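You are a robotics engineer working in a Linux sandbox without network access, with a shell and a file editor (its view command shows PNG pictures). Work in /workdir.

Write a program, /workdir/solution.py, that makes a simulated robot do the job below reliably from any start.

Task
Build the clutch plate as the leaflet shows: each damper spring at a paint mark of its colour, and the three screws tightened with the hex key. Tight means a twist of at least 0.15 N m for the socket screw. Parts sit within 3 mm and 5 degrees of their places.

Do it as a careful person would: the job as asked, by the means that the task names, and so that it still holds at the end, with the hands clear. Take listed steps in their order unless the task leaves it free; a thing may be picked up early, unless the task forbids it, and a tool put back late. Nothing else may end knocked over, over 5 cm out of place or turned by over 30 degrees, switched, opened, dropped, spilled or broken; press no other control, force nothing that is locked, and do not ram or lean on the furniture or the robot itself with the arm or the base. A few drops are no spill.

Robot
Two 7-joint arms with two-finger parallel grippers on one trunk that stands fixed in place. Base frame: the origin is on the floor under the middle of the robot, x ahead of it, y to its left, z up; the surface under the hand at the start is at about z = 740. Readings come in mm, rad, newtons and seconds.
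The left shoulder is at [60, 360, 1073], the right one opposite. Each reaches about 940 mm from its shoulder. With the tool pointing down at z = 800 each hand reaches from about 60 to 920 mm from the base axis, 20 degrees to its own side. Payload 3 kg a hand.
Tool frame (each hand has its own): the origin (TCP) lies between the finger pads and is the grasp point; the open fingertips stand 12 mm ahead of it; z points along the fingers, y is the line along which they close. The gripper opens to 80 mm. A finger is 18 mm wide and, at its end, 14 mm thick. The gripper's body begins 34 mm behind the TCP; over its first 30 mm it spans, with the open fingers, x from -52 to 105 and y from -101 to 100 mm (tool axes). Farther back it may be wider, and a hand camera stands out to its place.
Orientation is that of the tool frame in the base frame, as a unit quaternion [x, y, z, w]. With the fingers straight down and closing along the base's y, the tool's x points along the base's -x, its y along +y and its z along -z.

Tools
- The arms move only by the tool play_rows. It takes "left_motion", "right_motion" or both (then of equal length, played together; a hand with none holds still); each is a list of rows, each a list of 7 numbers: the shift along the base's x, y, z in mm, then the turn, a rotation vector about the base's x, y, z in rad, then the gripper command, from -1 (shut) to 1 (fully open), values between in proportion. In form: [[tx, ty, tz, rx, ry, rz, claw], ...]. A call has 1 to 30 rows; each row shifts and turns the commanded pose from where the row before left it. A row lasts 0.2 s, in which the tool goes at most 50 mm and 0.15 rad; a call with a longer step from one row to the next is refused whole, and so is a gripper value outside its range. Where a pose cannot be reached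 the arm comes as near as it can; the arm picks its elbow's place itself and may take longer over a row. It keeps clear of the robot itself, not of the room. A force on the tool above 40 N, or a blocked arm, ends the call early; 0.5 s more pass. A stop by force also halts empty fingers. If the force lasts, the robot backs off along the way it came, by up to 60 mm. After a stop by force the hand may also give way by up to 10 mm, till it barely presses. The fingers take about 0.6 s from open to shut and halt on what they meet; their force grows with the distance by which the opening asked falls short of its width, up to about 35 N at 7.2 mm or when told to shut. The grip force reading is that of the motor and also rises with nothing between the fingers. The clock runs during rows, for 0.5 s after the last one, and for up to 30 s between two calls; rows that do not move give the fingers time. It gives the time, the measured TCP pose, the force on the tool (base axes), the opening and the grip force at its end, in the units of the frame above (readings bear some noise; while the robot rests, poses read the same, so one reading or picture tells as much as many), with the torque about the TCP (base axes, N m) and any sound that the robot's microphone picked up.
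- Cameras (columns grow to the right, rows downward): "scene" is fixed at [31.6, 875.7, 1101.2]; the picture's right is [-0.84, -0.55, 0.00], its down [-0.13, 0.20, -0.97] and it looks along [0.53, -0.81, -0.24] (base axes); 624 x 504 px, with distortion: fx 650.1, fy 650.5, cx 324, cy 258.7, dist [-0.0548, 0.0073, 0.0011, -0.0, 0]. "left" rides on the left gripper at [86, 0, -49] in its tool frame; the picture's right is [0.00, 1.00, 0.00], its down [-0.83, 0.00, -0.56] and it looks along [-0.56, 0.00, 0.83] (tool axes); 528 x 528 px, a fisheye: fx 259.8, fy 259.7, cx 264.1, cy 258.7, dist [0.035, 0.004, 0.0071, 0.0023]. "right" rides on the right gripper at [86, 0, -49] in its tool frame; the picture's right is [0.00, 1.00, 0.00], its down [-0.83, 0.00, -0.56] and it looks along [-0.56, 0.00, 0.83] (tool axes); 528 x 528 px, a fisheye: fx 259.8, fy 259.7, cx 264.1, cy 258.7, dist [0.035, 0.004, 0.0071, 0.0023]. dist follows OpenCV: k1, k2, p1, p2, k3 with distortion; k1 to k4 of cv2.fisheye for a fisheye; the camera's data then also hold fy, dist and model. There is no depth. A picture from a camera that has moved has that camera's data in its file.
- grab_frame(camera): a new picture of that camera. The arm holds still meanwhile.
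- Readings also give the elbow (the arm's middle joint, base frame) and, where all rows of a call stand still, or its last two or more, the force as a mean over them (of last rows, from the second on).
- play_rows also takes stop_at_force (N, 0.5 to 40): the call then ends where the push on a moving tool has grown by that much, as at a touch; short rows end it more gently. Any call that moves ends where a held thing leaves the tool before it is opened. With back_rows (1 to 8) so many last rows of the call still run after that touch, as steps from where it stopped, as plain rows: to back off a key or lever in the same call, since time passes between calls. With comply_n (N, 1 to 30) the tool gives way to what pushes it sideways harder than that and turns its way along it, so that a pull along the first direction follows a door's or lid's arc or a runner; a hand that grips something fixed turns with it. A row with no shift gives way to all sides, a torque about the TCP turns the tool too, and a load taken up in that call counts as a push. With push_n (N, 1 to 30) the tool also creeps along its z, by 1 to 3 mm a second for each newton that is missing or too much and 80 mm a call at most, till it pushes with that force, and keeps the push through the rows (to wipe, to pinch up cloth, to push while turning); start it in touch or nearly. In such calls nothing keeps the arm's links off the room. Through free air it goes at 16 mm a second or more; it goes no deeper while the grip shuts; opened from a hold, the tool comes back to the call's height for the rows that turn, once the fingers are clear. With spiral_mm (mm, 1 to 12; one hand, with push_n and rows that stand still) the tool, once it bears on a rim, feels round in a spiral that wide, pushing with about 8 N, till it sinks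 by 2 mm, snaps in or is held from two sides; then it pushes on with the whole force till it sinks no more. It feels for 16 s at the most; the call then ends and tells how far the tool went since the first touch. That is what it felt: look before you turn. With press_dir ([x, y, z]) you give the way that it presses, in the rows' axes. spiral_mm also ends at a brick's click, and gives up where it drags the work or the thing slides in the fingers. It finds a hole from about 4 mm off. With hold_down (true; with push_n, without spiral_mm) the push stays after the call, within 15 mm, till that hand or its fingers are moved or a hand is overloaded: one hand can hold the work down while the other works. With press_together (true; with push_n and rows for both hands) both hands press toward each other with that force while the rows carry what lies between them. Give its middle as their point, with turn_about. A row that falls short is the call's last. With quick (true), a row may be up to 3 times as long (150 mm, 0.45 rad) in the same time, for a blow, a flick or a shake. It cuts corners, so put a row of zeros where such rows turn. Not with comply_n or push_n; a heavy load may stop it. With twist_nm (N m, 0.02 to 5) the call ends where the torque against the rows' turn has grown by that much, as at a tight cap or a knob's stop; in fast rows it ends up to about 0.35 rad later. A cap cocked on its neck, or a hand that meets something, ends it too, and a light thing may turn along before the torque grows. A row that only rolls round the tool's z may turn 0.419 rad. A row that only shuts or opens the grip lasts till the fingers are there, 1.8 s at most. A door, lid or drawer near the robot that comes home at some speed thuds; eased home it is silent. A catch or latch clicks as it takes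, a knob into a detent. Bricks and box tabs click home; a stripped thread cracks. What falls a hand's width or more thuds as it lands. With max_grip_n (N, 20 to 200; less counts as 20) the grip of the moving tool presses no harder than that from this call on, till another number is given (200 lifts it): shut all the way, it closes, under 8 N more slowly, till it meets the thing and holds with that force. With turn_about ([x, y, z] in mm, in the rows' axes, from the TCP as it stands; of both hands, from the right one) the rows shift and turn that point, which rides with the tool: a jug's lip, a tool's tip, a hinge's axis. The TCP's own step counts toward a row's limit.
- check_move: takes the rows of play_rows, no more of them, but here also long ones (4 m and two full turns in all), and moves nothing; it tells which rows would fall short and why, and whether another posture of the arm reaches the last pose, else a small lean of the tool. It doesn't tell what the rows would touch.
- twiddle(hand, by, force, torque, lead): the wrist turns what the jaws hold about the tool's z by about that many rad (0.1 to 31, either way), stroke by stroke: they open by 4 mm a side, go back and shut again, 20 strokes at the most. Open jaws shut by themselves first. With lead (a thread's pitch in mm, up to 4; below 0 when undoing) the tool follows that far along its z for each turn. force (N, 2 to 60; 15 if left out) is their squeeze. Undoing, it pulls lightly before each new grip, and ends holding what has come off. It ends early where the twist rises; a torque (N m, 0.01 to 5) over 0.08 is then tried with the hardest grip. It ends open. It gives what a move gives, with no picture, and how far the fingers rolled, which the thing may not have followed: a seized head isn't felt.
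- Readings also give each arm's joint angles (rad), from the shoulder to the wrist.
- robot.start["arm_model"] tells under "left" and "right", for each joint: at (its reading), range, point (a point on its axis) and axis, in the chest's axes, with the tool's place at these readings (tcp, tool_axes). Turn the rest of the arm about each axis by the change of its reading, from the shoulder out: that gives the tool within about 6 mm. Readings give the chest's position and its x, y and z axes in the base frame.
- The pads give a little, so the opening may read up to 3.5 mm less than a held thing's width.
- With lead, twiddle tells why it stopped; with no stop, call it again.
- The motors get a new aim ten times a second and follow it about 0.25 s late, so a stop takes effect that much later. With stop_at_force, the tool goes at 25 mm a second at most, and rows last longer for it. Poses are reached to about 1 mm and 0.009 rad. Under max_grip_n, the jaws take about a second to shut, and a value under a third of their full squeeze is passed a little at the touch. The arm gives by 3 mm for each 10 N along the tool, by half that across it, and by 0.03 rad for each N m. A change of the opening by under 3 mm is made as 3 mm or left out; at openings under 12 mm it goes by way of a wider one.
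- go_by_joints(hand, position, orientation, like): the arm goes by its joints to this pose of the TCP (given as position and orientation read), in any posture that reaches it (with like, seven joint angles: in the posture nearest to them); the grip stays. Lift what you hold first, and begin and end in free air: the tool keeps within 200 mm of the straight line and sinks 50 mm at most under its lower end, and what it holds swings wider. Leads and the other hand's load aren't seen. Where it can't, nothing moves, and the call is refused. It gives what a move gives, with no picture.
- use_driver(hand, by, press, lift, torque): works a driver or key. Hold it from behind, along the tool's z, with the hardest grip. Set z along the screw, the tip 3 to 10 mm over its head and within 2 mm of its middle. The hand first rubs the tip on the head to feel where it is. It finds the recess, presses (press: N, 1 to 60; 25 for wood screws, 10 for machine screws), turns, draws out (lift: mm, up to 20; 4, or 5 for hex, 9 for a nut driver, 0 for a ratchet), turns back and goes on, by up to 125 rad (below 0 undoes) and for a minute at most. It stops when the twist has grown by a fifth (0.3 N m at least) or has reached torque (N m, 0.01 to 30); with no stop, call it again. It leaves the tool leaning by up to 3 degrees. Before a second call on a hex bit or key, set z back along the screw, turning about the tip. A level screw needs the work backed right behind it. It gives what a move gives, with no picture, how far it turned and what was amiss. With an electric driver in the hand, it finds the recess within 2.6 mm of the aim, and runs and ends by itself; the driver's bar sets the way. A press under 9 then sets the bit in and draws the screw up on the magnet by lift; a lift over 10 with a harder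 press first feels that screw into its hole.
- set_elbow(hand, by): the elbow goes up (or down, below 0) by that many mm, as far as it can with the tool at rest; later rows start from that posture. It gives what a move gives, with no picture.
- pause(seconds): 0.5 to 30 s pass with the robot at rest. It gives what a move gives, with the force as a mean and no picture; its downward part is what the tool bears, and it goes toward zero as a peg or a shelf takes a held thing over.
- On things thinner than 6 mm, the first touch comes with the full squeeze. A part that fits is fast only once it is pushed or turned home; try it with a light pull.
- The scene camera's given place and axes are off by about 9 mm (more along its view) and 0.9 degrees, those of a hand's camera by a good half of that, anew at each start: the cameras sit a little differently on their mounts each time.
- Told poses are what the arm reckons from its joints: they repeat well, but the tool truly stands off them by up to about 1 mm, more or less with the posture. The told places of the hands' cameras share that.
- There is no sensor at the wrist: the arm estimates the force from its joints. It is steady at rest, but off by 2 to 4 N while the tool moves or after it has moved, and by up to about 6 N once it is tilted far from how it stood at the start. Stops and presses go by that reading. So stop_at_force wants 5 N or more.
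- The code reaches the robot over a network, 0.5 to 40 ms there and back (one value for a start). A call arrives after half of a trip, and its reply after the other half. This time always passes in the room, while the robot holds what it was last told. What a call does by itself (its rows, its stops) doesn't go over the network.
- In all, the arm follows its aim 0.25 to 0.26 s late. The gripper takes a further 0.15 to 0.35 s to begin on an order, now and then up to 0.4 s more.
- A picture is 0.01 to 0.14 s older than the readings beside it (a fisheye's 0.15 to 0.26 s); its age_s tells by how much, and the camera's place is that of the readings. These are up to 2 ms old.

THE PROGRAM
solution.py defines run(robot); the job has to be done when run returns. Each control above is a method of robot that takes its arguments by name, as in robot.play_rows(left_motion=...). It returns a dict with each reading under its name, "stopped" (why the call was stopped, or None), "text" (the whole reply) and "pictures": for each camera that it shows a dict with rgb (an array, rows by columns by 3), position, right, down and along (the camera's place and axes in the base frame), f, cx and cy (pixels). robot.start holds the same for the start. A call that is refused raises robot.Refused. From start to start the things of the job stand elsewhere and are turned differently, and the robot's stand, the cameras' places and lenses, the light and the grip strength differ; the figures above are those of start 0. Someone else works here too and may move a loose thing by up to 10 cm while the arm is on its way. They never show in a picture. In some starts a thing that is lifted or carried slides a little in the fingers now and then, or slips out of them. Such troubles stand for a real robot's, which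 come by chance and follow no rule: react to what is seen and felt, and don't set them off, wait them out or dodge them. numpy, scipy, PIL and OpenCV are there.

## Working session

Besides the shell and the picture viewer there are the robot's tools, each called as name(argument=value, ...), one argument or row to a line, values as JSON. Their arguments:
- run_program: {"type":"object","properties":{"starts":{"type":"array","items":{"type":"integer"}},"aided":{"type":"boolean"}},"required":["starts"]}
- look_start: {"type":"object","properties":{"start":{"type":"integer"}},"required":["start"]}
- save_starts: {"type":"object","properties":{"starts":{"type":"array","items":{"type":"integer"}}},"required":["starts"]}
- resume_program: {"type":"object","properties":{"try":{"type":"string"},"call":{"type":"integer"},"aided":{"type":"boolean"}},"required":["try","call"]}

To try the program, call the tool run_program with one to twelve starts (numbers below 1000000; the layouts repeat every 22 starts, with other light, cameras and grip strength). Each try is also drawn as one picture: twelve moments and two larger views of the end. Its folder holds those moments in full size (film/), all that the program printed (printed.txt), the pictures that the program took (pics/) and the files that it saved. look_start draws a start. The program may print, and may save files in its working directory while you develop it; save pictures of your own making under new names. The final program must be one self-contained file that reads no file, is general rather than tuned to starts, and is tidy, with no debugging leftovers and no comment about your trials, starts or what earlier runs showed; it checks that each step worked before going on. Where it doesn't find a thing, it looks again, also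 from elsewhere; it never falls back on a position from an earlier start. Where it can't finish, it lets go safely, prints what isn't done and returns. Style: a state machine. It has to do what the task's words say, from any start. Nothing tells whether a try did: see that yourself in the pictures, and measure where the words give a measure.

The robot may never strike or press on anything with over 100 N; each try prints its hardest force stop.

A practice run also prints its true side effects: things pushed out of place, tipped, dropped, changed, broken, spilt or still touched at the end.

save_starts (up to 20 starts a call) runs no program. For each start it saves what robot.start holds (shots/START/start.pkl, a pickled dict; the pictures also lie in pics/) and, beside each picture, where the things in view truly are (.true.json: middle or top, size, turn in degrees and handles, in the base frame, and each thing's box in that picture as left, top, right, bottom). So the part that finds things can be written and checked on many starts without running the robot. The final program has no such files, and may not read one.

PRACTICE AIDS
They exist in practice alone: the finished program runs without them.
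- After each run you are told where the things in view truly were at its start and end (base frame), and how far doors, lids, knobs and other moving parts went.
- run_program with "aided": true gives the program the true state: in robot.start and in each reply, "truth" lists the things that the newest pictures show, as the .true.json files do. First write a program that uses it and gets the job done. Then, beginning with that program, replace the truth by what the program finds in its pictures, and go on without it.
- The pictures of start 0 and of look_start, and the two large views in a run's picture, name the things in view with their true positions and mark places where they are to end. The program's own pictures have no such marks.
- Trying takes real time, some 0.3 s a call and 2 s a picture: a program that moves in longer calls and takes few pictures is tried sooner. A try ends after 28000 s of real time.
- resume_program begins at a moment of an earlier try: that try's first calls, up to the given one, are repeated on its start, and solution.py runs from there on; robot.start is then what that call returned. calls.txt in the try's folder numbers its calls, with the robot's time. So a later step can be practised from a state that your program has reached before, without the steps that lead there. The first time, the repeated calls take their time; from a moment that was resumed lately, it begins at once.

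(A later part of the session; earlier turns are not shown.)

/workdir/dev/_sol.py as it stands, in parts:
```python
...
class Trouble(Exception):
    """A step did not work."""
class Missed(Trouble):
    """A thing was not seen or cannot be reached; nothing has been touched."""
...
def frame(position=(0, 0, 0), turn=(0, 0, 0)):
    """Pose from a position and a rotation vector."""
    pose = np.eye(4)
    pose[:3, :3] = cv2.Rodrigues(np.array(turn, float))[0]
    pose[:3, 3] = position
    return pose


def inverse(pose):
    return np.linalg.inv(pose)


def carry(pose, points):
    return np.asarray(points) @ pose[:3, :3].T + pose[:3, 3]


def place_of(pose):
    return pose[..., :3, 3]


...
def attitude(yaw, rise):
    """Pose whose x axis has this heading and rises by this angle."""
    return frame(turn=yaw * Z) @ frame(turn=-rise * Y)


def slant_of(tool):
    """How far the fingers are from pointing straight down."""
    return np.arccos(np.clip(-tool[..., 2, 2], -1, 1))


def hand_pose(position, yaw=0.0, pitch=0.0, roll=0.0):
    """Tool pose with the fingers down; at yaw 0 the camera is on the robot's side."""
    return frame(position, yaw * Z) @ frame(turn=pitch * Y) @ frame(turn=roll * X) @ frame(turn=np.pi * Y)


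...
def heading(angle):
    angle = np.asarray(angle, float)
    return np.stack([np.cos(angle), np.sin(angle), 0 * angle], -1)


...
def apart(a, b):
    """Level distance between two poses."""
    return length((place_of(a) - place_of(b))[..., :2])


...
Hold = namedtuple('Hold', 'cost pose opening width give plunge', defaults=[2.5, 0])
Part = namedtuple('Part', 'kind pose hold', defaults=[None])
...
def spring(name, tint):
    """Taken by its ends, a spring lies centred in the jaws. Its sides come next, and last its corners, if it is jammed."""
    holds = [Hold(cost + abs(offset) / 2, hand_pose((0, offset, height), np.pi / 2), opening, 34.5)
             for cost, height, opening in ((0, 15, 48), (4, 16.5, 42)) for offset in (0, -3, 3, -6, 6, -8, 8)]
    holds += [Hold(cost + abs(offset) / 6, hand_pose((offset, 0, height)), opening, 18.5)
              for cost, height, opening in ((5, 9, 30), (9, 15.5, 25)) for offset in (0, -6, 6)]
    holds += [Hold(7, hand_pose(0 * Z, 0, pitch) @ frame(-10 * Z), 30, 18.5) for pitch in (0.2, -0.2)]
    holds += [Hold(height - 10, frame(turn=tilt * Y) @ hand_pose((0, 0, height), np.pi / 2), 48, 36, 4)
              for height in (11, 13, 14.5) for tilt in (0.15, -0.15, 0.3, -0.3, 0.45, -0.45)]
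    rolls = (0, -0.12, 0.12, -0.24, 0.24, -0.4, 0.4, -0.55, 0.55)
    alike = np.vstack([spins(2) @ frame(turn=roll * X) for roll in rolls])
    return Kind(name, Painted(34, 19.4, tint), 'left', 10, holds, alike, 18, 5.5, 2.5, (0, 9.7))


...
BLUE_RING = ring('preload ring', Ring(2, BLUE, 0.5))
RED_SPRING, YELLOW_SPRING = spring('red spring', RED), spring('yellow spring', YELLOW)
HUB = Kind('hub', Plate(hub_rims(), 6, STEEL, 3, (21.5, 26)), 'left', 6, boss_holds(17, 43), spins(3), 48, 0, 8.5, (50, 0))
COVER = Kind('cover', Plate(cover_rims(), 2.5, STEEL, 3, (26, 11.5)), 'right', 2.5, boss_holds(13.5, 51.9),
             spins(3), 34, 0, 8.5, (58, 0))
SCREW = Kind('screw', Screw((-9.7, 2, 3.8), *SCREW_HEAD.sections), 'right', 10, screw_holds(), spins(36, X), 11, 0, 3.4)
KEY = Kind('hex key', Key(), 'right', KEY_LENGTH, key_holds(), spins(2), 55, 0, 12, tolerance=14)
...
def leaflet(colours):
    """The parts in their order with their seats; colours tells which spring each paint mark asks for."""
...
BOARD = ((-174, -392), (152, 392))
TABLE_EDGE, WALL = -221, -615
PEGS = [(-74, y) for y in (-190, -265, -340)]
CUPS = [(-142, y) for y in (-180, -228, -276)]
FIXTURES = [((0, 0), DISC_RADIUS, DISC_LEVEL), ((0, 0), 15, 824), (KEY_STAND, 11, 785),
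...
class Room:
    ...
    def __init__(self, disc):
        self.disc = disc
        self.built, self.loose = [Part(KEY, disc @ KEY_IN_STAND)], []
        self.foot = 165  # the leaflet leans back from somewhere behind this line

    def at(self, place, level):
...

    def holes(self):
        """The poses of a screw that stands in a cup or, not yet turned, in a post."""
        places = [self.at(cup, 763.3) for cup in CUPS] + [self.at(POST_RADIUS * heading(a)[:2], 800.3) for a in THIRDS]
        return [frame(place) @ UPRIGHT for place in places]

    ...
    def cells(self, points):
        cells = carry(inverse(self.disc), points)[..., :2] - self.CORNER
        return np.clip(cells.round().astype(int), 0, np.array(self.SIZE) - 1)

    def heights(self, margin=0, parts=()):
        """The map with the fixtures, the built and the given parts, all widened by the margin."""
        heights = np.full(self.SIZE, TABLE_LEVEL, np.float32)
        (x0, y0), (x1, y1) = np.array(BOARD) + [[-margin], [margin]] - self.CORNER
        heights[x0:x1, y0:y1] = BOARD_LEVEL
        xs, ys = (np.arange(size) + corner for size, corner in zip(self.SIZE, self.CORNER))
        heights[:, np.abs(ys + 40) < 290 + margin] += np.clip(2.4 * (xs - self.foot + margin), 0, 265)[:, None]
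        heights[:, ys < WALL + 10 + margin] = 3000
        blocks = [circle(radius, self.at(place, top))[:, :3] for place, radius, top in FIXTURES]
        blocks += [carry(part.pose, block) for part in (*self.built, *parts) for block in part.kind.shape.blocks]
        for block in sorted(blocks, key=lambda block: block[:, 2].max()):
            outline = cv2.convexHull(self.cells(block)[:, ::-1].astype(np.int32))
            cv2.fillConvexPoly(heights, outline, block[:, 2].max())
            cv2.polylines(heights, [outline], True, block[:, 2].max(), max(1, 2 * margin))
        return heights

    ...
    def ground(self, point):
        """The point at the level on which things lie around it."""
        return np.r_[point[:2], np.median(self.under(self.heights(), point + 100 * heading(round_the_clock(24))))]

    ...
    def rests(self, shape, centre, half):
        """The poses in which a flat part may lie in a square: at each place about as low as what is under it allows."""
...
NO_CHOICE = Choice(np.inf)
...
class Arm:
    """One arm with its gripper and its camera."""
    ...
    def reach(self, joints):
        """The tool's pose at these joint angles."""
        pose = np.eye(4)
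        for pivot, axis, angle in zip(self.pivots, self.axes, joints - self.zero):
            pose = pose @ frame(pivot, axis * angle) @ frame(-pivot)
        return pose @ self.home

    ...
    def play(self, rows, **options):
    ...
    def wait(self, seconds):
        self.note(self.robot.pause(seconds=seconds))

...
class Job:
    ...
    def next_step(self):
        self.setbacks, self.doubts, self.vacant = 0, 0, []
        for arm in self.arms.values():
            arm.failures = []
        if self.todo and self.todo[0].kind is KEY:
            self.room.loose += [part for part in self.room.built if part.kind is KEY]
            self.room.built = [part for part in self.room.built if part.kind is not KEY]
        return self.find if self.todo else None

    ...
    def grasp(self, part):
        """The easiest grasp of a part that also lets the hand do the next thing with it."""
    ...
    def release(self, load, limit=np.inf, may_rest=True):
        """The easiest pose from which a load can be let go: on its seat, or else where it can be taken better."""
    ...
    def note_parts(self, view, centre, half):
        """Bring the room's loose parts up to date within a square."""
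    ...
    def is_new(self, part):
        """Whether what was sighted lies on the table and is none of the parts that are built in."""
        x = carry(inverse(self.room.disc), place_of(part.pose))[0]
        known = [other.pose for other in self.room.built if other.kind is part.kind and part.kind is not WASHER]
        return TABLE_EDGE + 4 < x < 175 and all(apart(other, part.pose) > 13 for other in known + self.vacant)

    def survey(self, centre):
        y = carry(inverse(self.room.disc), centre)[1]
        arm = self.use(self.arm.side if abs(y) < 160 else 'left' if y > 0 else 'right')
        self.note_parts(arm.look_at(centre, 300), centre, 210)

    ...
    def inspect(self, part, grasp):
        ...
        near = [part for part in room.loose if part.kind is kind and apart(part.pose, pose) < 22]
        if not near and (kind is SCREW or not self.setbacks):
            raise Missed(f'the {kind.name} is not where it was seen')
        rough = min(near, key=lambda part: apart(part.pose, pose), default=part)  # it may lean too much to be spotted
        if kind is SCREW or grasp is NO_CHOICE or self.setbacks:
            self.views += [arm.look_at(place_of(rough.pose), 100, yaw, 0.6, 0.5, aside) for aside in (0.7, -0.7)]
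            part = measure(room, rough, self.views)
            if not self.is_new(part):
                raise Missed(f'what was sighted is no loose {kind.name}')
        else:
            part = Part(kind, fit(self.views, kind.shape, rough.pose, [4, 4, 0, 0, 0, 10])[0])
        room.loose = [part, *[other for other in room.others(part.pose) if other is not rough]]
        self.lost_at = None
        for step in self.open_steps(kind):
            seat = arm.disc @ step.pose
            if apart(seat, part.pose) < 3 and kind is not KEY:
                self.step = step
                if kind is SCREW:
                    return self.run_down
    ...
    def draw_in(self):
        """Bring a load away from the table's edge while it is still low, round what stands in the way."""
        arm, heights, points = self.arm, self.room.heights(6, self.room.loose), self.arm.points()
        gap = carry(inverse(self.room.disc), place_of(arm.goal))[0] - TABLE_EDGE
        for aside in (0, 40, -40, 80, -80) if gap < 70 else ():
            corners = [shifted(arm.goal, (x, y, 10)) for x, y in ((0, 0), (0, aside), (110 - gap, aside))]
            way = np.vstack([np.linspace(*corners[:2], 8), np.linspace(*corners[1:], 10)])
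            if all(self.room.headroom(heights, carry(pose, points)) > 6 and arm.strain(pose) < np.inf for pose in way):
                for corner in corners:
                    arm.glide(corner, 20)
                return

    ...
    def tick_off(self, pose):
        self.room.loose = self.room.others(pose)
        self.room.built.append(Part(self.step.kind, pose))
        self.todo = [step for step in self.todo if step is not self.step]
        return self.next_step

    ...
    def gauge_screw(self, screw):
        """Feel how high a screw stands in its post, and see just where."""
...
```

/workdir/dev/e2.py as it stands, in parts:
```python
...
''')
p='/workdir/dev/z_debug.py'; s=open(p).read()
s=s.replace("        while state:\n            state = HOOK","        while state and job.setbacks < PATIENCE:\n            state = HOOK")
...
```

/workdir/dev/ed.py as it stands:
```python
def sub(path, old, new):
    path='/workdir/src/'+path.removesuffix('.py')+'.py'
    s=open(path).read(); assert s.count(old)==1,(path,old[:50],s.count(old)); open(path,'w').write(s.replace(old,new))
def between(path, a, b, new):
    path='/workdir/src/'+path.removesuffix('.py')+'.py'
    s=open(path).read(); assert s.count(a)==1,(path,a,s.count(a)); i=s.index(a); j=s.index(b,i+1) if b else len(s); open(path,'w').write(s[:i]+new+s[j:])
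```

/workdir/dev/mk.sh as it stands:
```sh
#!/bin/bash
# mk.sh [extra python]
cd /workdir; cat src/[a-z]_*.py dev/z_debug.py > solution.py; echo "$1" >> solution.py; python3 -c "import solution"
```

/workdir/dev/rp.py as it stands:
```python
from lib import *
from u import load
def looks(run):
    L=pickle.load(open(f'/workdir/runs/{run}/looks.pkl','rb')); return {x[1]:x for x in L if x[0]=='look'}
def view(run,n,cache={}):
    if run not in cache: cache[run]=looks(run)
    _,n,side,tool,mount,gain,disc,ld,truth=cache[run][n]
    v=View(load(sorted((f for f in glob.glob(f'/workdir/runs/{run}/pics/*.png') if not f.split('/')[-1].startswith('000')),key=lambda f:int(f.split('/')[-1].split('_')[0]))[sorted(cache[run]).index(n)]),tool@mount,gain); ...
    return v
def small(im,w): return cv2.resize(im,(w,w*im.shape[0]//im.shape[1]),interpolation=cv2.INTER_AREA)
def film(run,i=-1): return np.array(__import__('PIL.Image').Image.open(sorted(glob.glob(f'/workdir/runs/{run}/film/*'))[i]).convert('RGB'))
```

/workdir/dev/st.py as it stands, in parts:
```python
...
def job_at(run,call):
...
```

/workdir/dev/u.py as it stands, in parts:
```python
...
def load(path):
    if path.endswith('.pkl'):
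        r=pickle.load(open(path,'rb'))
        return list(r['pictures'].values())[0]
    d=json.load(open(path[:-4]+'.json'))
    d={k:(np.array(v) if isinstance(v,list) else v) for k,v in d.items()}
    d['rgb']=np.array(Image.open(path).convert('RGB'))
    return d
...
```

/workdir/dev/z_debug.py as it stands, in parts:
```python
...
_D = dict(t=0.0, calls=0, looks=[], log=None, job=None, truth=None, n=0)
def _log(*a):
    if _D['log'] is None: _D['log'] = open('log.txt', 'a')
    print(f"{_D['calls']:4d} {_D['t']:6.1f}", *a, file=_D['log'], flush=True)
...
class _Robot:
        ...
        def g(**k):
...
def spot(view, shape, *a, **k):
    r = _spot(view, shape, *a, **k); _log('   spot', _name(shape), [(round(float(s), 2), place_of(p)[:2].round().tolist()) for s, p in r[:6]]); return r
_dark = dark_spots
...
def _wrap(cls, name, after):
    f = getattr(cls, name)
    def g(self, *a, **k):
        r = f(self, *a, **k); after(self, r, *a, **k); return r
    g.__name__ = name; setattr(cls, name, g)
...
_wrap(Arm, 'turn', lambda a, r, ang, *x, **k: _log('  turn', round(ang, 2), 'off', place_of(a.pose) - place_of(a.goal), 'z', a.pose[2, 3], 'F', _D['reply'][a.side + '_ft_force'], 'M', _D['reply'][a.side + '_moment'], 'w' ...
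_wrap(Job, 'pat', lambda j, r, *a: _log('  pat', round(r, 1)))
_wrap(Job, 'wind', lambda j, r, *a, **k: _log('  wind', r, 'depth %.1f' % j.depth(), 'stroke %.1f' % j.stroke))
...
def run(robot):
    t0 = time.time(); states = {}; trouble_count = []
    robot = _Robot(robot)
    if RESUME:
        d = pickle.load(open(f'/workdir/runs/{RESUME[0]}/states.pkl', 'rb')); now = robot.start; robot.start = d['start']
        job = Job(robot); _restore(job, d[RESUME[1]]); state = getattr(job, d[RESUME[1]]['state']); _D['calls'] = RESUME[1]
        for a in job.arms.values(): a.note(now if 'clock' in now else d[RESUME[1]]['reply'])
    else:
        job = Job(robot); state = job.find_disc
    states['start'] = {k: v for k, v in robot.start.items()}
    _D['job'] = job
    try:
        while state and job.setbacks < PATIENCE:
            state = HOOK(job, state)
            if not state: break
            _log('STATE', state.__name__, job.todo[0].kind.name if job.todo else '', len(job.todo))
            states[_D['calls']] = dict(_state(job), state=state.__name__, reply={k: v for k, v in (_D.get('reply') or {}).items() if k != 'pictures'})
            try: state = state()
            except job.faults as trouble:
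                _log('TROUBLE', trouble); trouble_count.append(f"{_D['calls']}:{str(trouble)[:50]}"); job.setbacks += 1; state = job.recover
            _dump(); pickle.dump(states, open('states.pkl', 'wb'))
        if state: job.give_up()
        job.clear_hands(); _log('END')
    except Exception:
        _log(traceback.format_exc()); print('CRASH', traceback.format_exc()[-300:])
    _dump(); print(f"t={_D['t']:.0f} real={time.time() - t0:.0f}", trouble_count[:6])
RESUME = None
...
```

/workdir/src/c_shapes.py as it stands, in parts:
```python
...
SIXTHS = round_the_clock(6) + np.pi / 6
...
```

View /workdir/v/a.png

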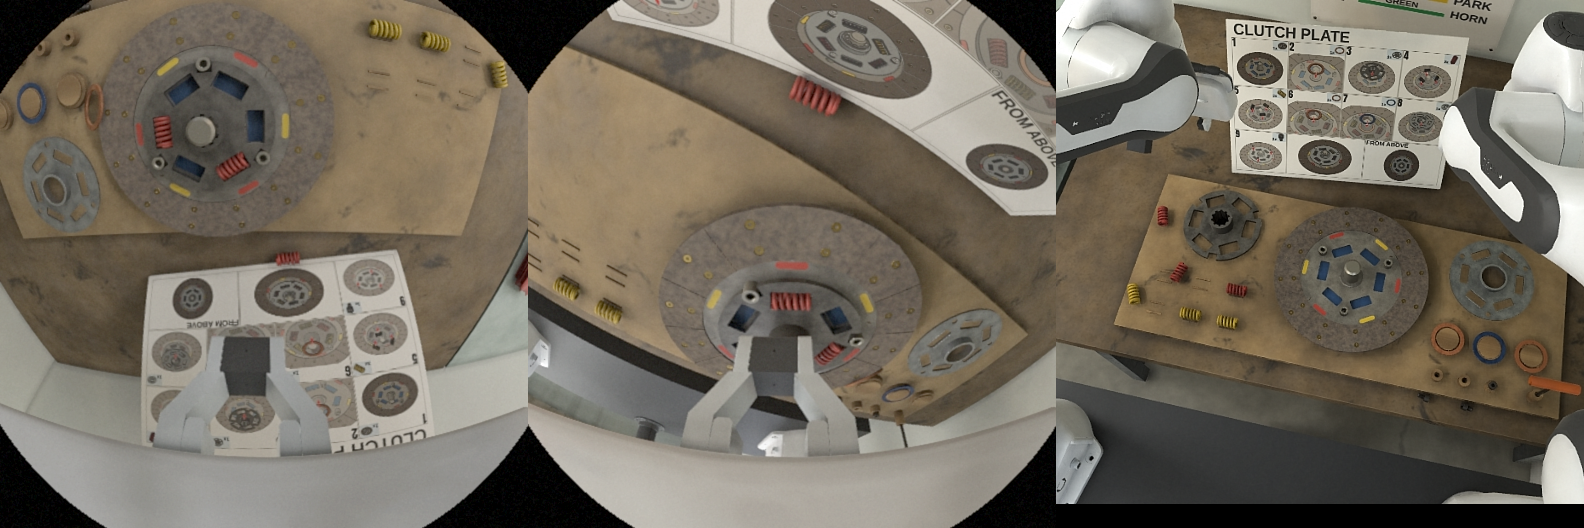

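```bash
cd /workdir; python3 - <<'E'
import sys; sys.path.insert(0,'dev')
from ed import *
sub('e_room','''        self.foot = 165  # the leaflet leans back from somewhere behind this line
''','''        self.foot = LEAFLET_FOOT[0]
''')
sub('e_room','''TABLE_EDGE, WALL = -221, -615
''','''TABLE_EDGE, WALL = -221, -615
LEAFLET_FOOT = (165, 215)  # the leaflet leans back from somewhere between these lines
''')
sub('e_room','''        heights[:, np.abs(ys + 40) < 290 + margin] += np.clip(2.4 * (xs - self.foot + margin), 0, 265)[:, None]
''','''        if margin:
            heights[:, np.abs(ys + 15) < 315 + margin] += np.clip(2.4 * (xs - self.foot + margin), 0, 265)[:, None]
''')
sub('e_room','''"""The map with the fixtures, the built and the given parts, all widened by the margin."""''','''"""The map with the fixtures, the built and the given parts. A margin widens them and adds the leaflet."""''')
sub('e_room','''    def holes(self):''','''    def on_board(self, point):
        """The place on the board of a point in the base frame."""
        return carry(inverse(self.disc), point)[..., :2]

    def holes(self):''')
sub('e_room','cells = carry(inverse(self.disc), points)[..., :2] - self.CORNER','cells = self.on_board(points) - self.CORNER')
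sub('h_job','''        x = carry(inverse(self.room.disc), place_of(part.pose))[0]
''','''        x, back = self.room.on_board(place_of(part.pose))[0], LEAFLET_FOOT[self.setbacks > 0]
''')
sub('h_job','TABLE_EDGE + 4 < x < 175 and','TABLE_EDGE + 4 < x < back and')
sub('h_job','y = carry(inverse(self.room.disc), centre)[1]','y = self.room.on_board(centre)[1]')
sub('h_job','gap = carry(inverse(self.room.disc), place_of(arm.goal))[0] - TABLE_EDGE','gap = self.room.on_board(place_of(arm.goal))[0] - TABLE_EDGE')
sub('h_job','''                raise Missed(f'what was sighted is no loose {kind.name}')
''','''                raise Missed(f'what was sighted is no loose {kind.name}')
            room.foot = max(room.foot, room.on_board(place_of(part.pose))[0] + 2)
''')
sub('h_job','''        self.setbacks, self.doubts, self.vacant = 0, 0, []
''','''        self.setbacks, self.doubts, self.vacant = 0, 0, []
        self.room.foot = LEAFLET_FOOT[0]
''')
E
cat > dev/t84.py <<'E'
from st import *
def tryg(name,k,part,foot=None,sides=('left','right')):
    j=job_at(name,k); j.arm.load=None
    for side in sides:
        a=j.arm=j.arms[side]; j.room.disc=a.disc; a.load=None; p=Part(part.kind,a.disc@part.pose); j.room.foot=foot or 165; t=time.time(); g=j.grasp(p)
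        print(name[4:],side,place_of(part.pose),'cost %.1f'%g.cost,g.hold and (tuple(g.hold[2:5]),'slant %.0f'%np.degrees(slant_of(g.pose)),place_of(inverse(a.disc)@g.pose)),'%.0fs'%(time.time()-t))
tryg('026_start211',283,Part(RED_SPRING,frame((196,98,-28))@attitude(np.radians(97),0)),198)
tryg('026_start218',415,Part(YELLOW_SPRING,frame((176,-131,-28))@attitude(np.radians(93),0)),178)
for a in SIXTHS:
    for rise in (0.4,-0.4,0):
        tryg('026_start207',310,Part(RED_SPRING,frame(52*heading(a)+(12.3 if rise else 6)*Z)@attitude(a+np.pi/2,rise)),sides=['left'])
E
OMP_NUM_THREADS=1 python3 dev/t84.py
```

```text
start211 left [196.  98. -28.] cost 6.9 ((48, 34.5, 2.5), 'slant 14', array([184.75,  96.62, -15.33])) 0s
start211 right [196.  98. -28.] cost 6.8 ((48, 34.5, 2.5), 'slant 14', array([184.75,  96.62, -15.33])) 0s
start218 left [ 176. -131.  -28.] cost inf None 0s
start218 right [ 176. -131.  -28.] cost 5.7 ((48, 34.5, 2.5), 'slant 14', array([ 166.62, -131.49,  -14.86])) 0s
start207 left [45.03 26.   12.3 ] cost 19.3 ((48, 36, 4), 'slant 6', array([45.68, 24.88, 25.24])) 0s
start207 left [45.03 26.   12.3 ] cost inf None 1s
start207 left [45.03 26.    6.  ] cost inf None 0s
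start207 left [ 0.  52.  12.3] cost 17.5 ((25, 18.5, 2.5), 'slant 27', array([ 0.34, 55.68, 28.5 ])) 0s
start207 left [ 0.  52.  12.3] cost 18.3 ((25, 18.5, 2.5), 'slant 27', array([-0.34, 55.68, 28.5 ])) 0s
start207 left [ 0. 52.  6.] cost inf None 0s
start207 left [-45.03  26.    12.3 ] cost 18.7 ((25, 18.5, 2.5), 'slant 27', array([-48.06,  28.13,  28.5 ])) 0s
start207 left [-45.03  26.    12.3 ] cost 17.9 ((25, 18.5, 2.5), 'slant 27', array([-48.39,  27.55,  28.5 ])) 0s
start207 left [-45.03  26.     6.  ] cost inf None 0s
start207 left [-45.03 -26.    12.3 ] cost 18.9 ((25, 18.5, 2.5), 'slant 27', array([-48.39, -27.55,  28.5 ])) 0s
start207 left [-45.03 -26.    12.3 ] cost 14.7 ((25, 18.5, 2.5), 'slant 27', array([-48.06, -28.13,  28.5 ])) 0s
start207 left [-45.03 -26.     6.  ] cost inf None 0s
start207 left [ -0.  -52.   12.3] cost 15.0 ((25, 18.5, 2.5), 'slant 27', array([ -0.34, -55.68,  28.5 ])) 0s
start207 left [ -0.  -52.   12.3] cost 14.7 ((25, 18.5, 2.5), 'slant 27', array([  0.34, -55.68,  28.5 ])) 0s
start207 left [ -0. -52.   6.] cost inf None 0s
start207 left [ 45.03 -26.    12.3 ] cost 17.3 ((25, 18.5, 2.5), 'slant 27', array([ 48.06, -28.13,  28.5 ])) 0s
start207 left [ 45.03 -26.    12.3 ] cost 19.3 ((48, 36, 4), 'slant 6', array([ 45.68, -24.88,  25.24])) 1s
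start207 left [ 45.03 -26.     6.  ] cost inf None 0s
```

```bash
cd /workdir; python3 - <<'E'
import sys; sys.path.insert(0,'dev')
from ed import *
sub('d_parts','''    holds += [Hold(height - 10, frame(turn=tilt * Y) @ hand_pose((0, 0, height), np.pi / 2), 48, 36, 4)
              for height in (11, 13, 14.5) for tilt in (0.15, -0.15, 0.3, -0.3, 0.45, -0.45)]
''','''    holds += [Hold(height - 10 + abs(offset) / 4, frame(turn=tilt * Y) @ hand_pose((0, offset, height), np.pi / 2), 46, 36, 4)
              for height in (11, 13, 14.5) for tilt in (0.2, -0.2, 0.4, -0.4) for offset in (0, -10, 10)]
''')
sub('d_parts','for offset in (0, -3, 3, -6, 6, -8, 8)]','for offset in (0, -3, 3, -6, 6, -8, 8, -10, 10)]')
E
cat > dev/t85.py <<'E'
exec(open('/workdir/dev/t84.py').read().split("tryg('026")[0])
for run,k in (('026_start207',310),('026_start204',378)):
  for a in SIXTHS[[0,1,3,5]]:
    for rise in (0.4,-0.4,0):
        tryg(run,k,Part(RED_SPRING,frame(52*heading(a)+(12.3 if rise else 6)*Z)@attitude(a+np.pi/2,rise)),sides=['left'])
E
OMP_NUM_THREADS=1 python3 dev/t85.py
```

```text
start207 left [45.03 26.   12.3 ] cost 20.8 ((46, 36, 4), 'slant 0', array([45.03, 26.  , 26.8 ])) 2s
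start207 left [45.03 26.   12.3 ] cost 20.6 ((46, 36, 4), 'slant 0', array([45.03, 26.  , 26.8 ])) 2s
start207 left [45.03 26.    6.  ] cost 13.2 ((42, 34.5, 2.5), 'slant 0', array([36.37, 21.  , 22.5 ])) 0s
start207 left [ 0.  52.  12.3] cost 17.5 ((25, 18.5, 2.5), 'slant 27', array([ 0.34, 55.68, 28.5 ])) 0s
start207 left [ 0.  52.  12.3] cost 18.3 ((25, 18.5, 2.5), 'slant 27', array([-0.34, 55.68, 28.5 ])) 0s
start207 left [ 0. 52.  6.] cost 10.8 ((42, 34.5, 2.5), 'slant 0', array([-0. , 42. , 22.5])) 0s
start207 left [-45.03 -26.    12.3 ] cost 18.9 ((25, 18.5, 2.5), 'slant 27', array([-48.39, -27.55,  28.5 ])) 0s
start207 left [-45.03 -26.    12.3 ] cost 14.7 ((25, 18.5, 2.5), 'slant 27', array([-48.06, -28.13,  28.5 ])) 0s
start207 left [-45.03 -26.     6.  ] cost 13.2 ((42, 34.5, 2.5), 'slant 0', array([-36.37, -21.  ,  22.5 ])) 0s
start207 left [ 45.03 -26.    12.3 ] cost 17.3 ((25, 18.5, 2.5), 'slant 27', array([ 48.06, -28.13,  28.5 ])) 0s
start207 left [ 45.03 -26.    12.3 ] cost 20.8 ((46, 36, 4), 'slant 0', array([ 45.03, -26.  ,  26.8 ])) 2s
start207 left [ 45.03 -26.     6.  ] cost 13.4 ((42, 34.5, 2.5), 'slant 0', array([ 36.37, -21.  ,  22.5 ])) 0s
start204 left [45.03 26.   12.3 ] cost inf None 0s
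start204 left [45.03 26.   12.3 ] cost inf None 0s
start204 left [45.03 26.    6.  ] cost inf None 0s
start204 left [ 0.  52.  12.3] cost 23.2 ((46, 36, 4), 'slant 0', array([ 0. , 62. , 26.8])) 1s
start204 left [ 0.  52.  12.3] cost 23.2 ((46, 36, 4), 'slant 0', array([ 0. , 62. , 26.8])) 1s
start204 left [ 0. 52.  6.] cost inf None 0s
start204 left [-45.03 -26.    12.3 ] cost 23.3 ((46, 36, 4), 'slant 0', array([-53.69, -31.  ,  26.8 ])) 1s
start204 left [-45.03 -26.    12.3 ] cost 23.1 ((46, 36, 4), 'slant 13', array([-42.36, -24.28,  26.45])) 1s
start204 left [-45.03 -26.     6.  ] cost inf None 0s
start204 left [ 45.03 -26.    12.3 ] cost 22.6 ((46, 36, 4), 'slant 21', array([ 40.73, -23.04,  25.83])) 2s
start204 left [ 45.03 -26.    12.3 ] cost 24.2 ((46, 36, 4), 'slant 13', array([ 51.38, -28.75,  27.17])) 1s
start204 left [ 45.03 -26.     6.  ] cost inf None 0s
```

```bash
cd /workdir; python3 - <<'E'
import sys; sys.path.insert(0,'dev')
from ed import *
sub('d_parts','''    holds += [Hold(cost + abs(offset) / 6,''','''    holds += [Hold(12, hand_pose(20.3 * Z, np.pi / 2), 42, 34.5, plunge=1.5)]
    holds += [Hold(cost + abs(offset) / 6,''')
E
cat > dev/t86.py <<'E'
from st import *
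j=job_at('026_start218',959); a=j.arm=j.arms['right']; j.room.disc=a.disc; a.load=None; j.room.loose=[p for p in j.room.loose if p.kind is not BLUE_RING]
print([p.kind.name for p in j.room.built])
for ang in (-130,-120,-110,-100,-90,-80,-70,-60):
    row=''
    for r in range(8,110,6):
        c=carry(a.disc,r*heading(np.radians(ang)))
        P=list(j.room.rests(BLUE_RING.shape,c,0)); p=min(P,key=lambda p:p[2,3])
        g=j.grasp(Part(BLUE_RING,p)); row+=' %2.0f%s'%(np.degrees(np.arccos(p[2,2]*.99999)),'X' if g is NO_CHOICE else ' ')
    print(ang,row,flush=True)
E
OMP_NUM_THREADS=1 python3 dev/t86.py
```

```text
['hex key', 'friction washer', 'hub', 'red spring', 'red spring', 'red spring', 'yellow spring', 'yellow spring', 'friction washer']
-130  37  50  55X 50X 37  32  28  23   0  23  23  18  14  14  14   9   9 
-120  41  50  50X 55X 37  32  28  28   0  23  23  18  14  14   9   9   9 
-110  37  50  55X 55  37  32  28  18   0   0  28  18  14  14  14   9   0 
-100  41  50  55  55  37  32  23  23  14  14  14  18  18  14  14   9   0 
-90  41  50  50  55  37  32  23  14   9  14  23  18  18  14   9   9   0 
-80  37  50  55  55  37  32  23  14   5   5  28  18  18  14  14   9   5 
-70  41  50  55  55  37  32  23  14   0   9  23  18  18  14  14   9   5 
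-60  41  50  50  41  37  32  23  14   0  28  18  18  14  14  14  14   9 
```

```bash
cd /workdir; cat > dev/hook_slip2.txt <<'E'
_S = dict(armed=False, n=0, rng=None, todo=None, R=0)
_follow, _swing = Arm.follow, Arm.swing
def _shed(a, poses):
    _S['armed'] = False; a.opening = a.width + 8; _log('   ! TESTSLIP the held thing left the tool', place_of(a.goal))
    _follow(a, poses); a.wait(0.5); a.opening = 0; a.play([np.zeros(6)]); a.goal = a.pose
def _f(a, poses, **k):
    if a.load and _S['armed'] and len(poses) > 3 and not k and apart(poses[0], poses[-1]) > 40:
        d = np.array([apart(p, a.disc) for p in poses]); n = int(np.argmax(d <= max(_S['R'], d.min() + 8))) - 1
        if n > 0 and not _follow(a, poses[:n]): return False
        _shed(a, poses[max(n, 0):max(n, 0) + 2]); return False
    return _follow(a, poses, **k)
def _w(a, pose, joints):
    if a.load and _S['armed']:
        Q = np.linspace(a.joints, joints, 60); d = np.array([apart(a.reach(q), a.disc) for q in Q]); q = Q[np.argmax(d <= max(_S['R'], d.min() + 8))]
        if _swing(a, a.reach(q), q): _shed(a, [a.goal]); raise Trouble('test slip')
    return _swing(a, pose, joints)
Arm.follow, Arm.swing = _f, _w
def HOOK(job, state):
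    name = state.__name__
    if _S['rng'] is None: _S['rng'] = np.random.default_rng(int(job.robot.start['pictures']['scene']['rgb'].sum()))
    if name == 'next_step':
        _S['n'] = 0
        if job.todo[0].kind is KEY: return None
    _S['armed'] = False
    if name == 'place':
        k = job.arm.load.kind; p = (0 if len(job.todo) == 15 else 0.4 if 'spring' in k.name else 0.7 if k is SCREW else 0.8) if _S['n'] == 0 else 0
        _S['armed'] = _S['rng'].random() < p and job.release(job.arm.load).part is not None; _S['n'] += _S['armed']
        _S['R'] = _S['rng'].uniform(*((40, 130) if k is SCREW else (30, 100) if 'spring' in k.name else (10, 90)))
    if name == 'run_down':
        def quick():
            pose = job.gauge_screw(job.arm.disc @ job.step.pose); return job.tick_off(pose)
        return quick
    if job.setbacks >= 5 and job.todo[0].kind not in (HUB, COVER) and not job.arm.load:
        _log('SKIPPED', job.todo[0].kind.name); print('skipped', job.todo[0].kind.name, _D['calls']); job.todo = job.todo[1:]; job.setbacks = 0; return HOOK(job, job.next_step)
    return state
PATIENCE = 6
E
sed -i 's/    r = _spot(view, shape, \*a, \*\*k); _log/    r = _spot(view, shape, *a, **k)\n    if a[1] < 20: return r\n    _log/' dev/z_debug.py
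python3 - <<'E'
s=open('/workdir/dev/z_debug.py').read()
s=s.replace("_wrap(Job, 'pat',","_wrap(Job, 'note_parts', lambda j, r, *a: j.setbacks and _log('  loose', [(place_of(p.pose).round().tolist(), round(np.degrees(np.arccos(p.pose[2, 2] * .99999)))) for p in j.room.loose if p.kind is j.todo[0].kind]))\n_wrap(Job, 'pat',")
s=s.replace("""print(f"t={_D['t']:.0f} real={time.time() - t0:.0f}", trouble_count[:6])""","""print(f"t={_D['t']:.0f} real={time.time() - t0:.0f}", [t for t in trouble_count if 'on its way' not in t and 'test slip' not in t][:5])""")
open('/workdir/dev/z_debug.py','w').write(s)
E
cat > dev/t87.py <<'E'
from st import *
for name,k in (('026_start198',193),('026_start209',146),('026_start200',410),('026_start211',283),('026_start199',848)):
    K=looks(name); k=min(x for x in K if x>=k); j=job_at(name,k); v=view(name,k); j.room.disc=v.disc; t=time.time()
    j.note_parts(v,j.room.ground(j.lost_at),210); kind=j.todo[0].kind
    print(name,kind.name,j.setbacks,[(place_of(p.pose)-place_of(v.disc)).round() for p in j.room.loose if p.kind is kind],'%.0fs'%(time.time()-t),[round(j.grasp(p).cost,1) for p in j.room.loose if p.kind is kind])
E
OMP_NUM_THREADS=1 python3 dev/t87.py; OMP_NUM_THREADS=1 python3 dev/t85.py | grep " 6\. "; OMP_NUM_THREADS=1 python3 dev/t65.py 1 2>&1 | tail -8
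```

```text
026_start198 hub 3 [array([20., 62., 36.])] 35s [np.float64(2.0)]
026_start209 hub 1 [array([ 76., 146.,  -0.])] 34s [np.float64(1.9)]
026_start200 friction washer 1 [array([ 1., -8., 46.])] 23s [np.float64(3.1)]
026_start211 red spring 1 [array([194.,  98., -28.])] 0s [inf]
026_start199 cover 2 [array([  69., -162.,   -4.])] 37s [np.float64(1.8)]
start207 left [45.03 26.    6.  ] cost 12.4 ((42, 34.5, 2.5), 'slant 0', array([45.03, 26.  , 26.3 ])) 0s
start207 left [-45.03 -26.     6.  ] cost 12.4 ((42, 34.5, 2.5), 'slant 0', array([-45.03, -26.  ,  26.3 ])) 0s
start207 left [ 45.03 -26.     6.  ] cost 12.6 ((42, 34.5, 2.5), 'slant 0', array([ 45.03, -26.  ,  26.3 ])) 0s
start204 left [45.03 26.    6.  ] cost inf None 0s
start204 left [-45.03 -26.     6.  ] cost 17.3 ((42, 34.5, 2.5), 'slant 0', array([-45.03, -26.  ,  26.3 ])) 0s
start204 left [ 45.03 -26.     6.  ] cost inf None 0s
1 [447. -80.] f2J(87) h1(59) r1(59) r4(42) r1(42) y1(57) y2(43) y4(41) f6(58) p5(53) c1J(92) s7(56)(r4.4) s*5(55)(l4.7) s*23+81J(80)> s12J(93)> s1J(37)(r4.5) low14 t28
```

```bash
cd /workdir; dev/mk.sh "$(cat dev/hook_slip2.txt)"; cp -r src dev/src_v9
```

```text
(no output)
```

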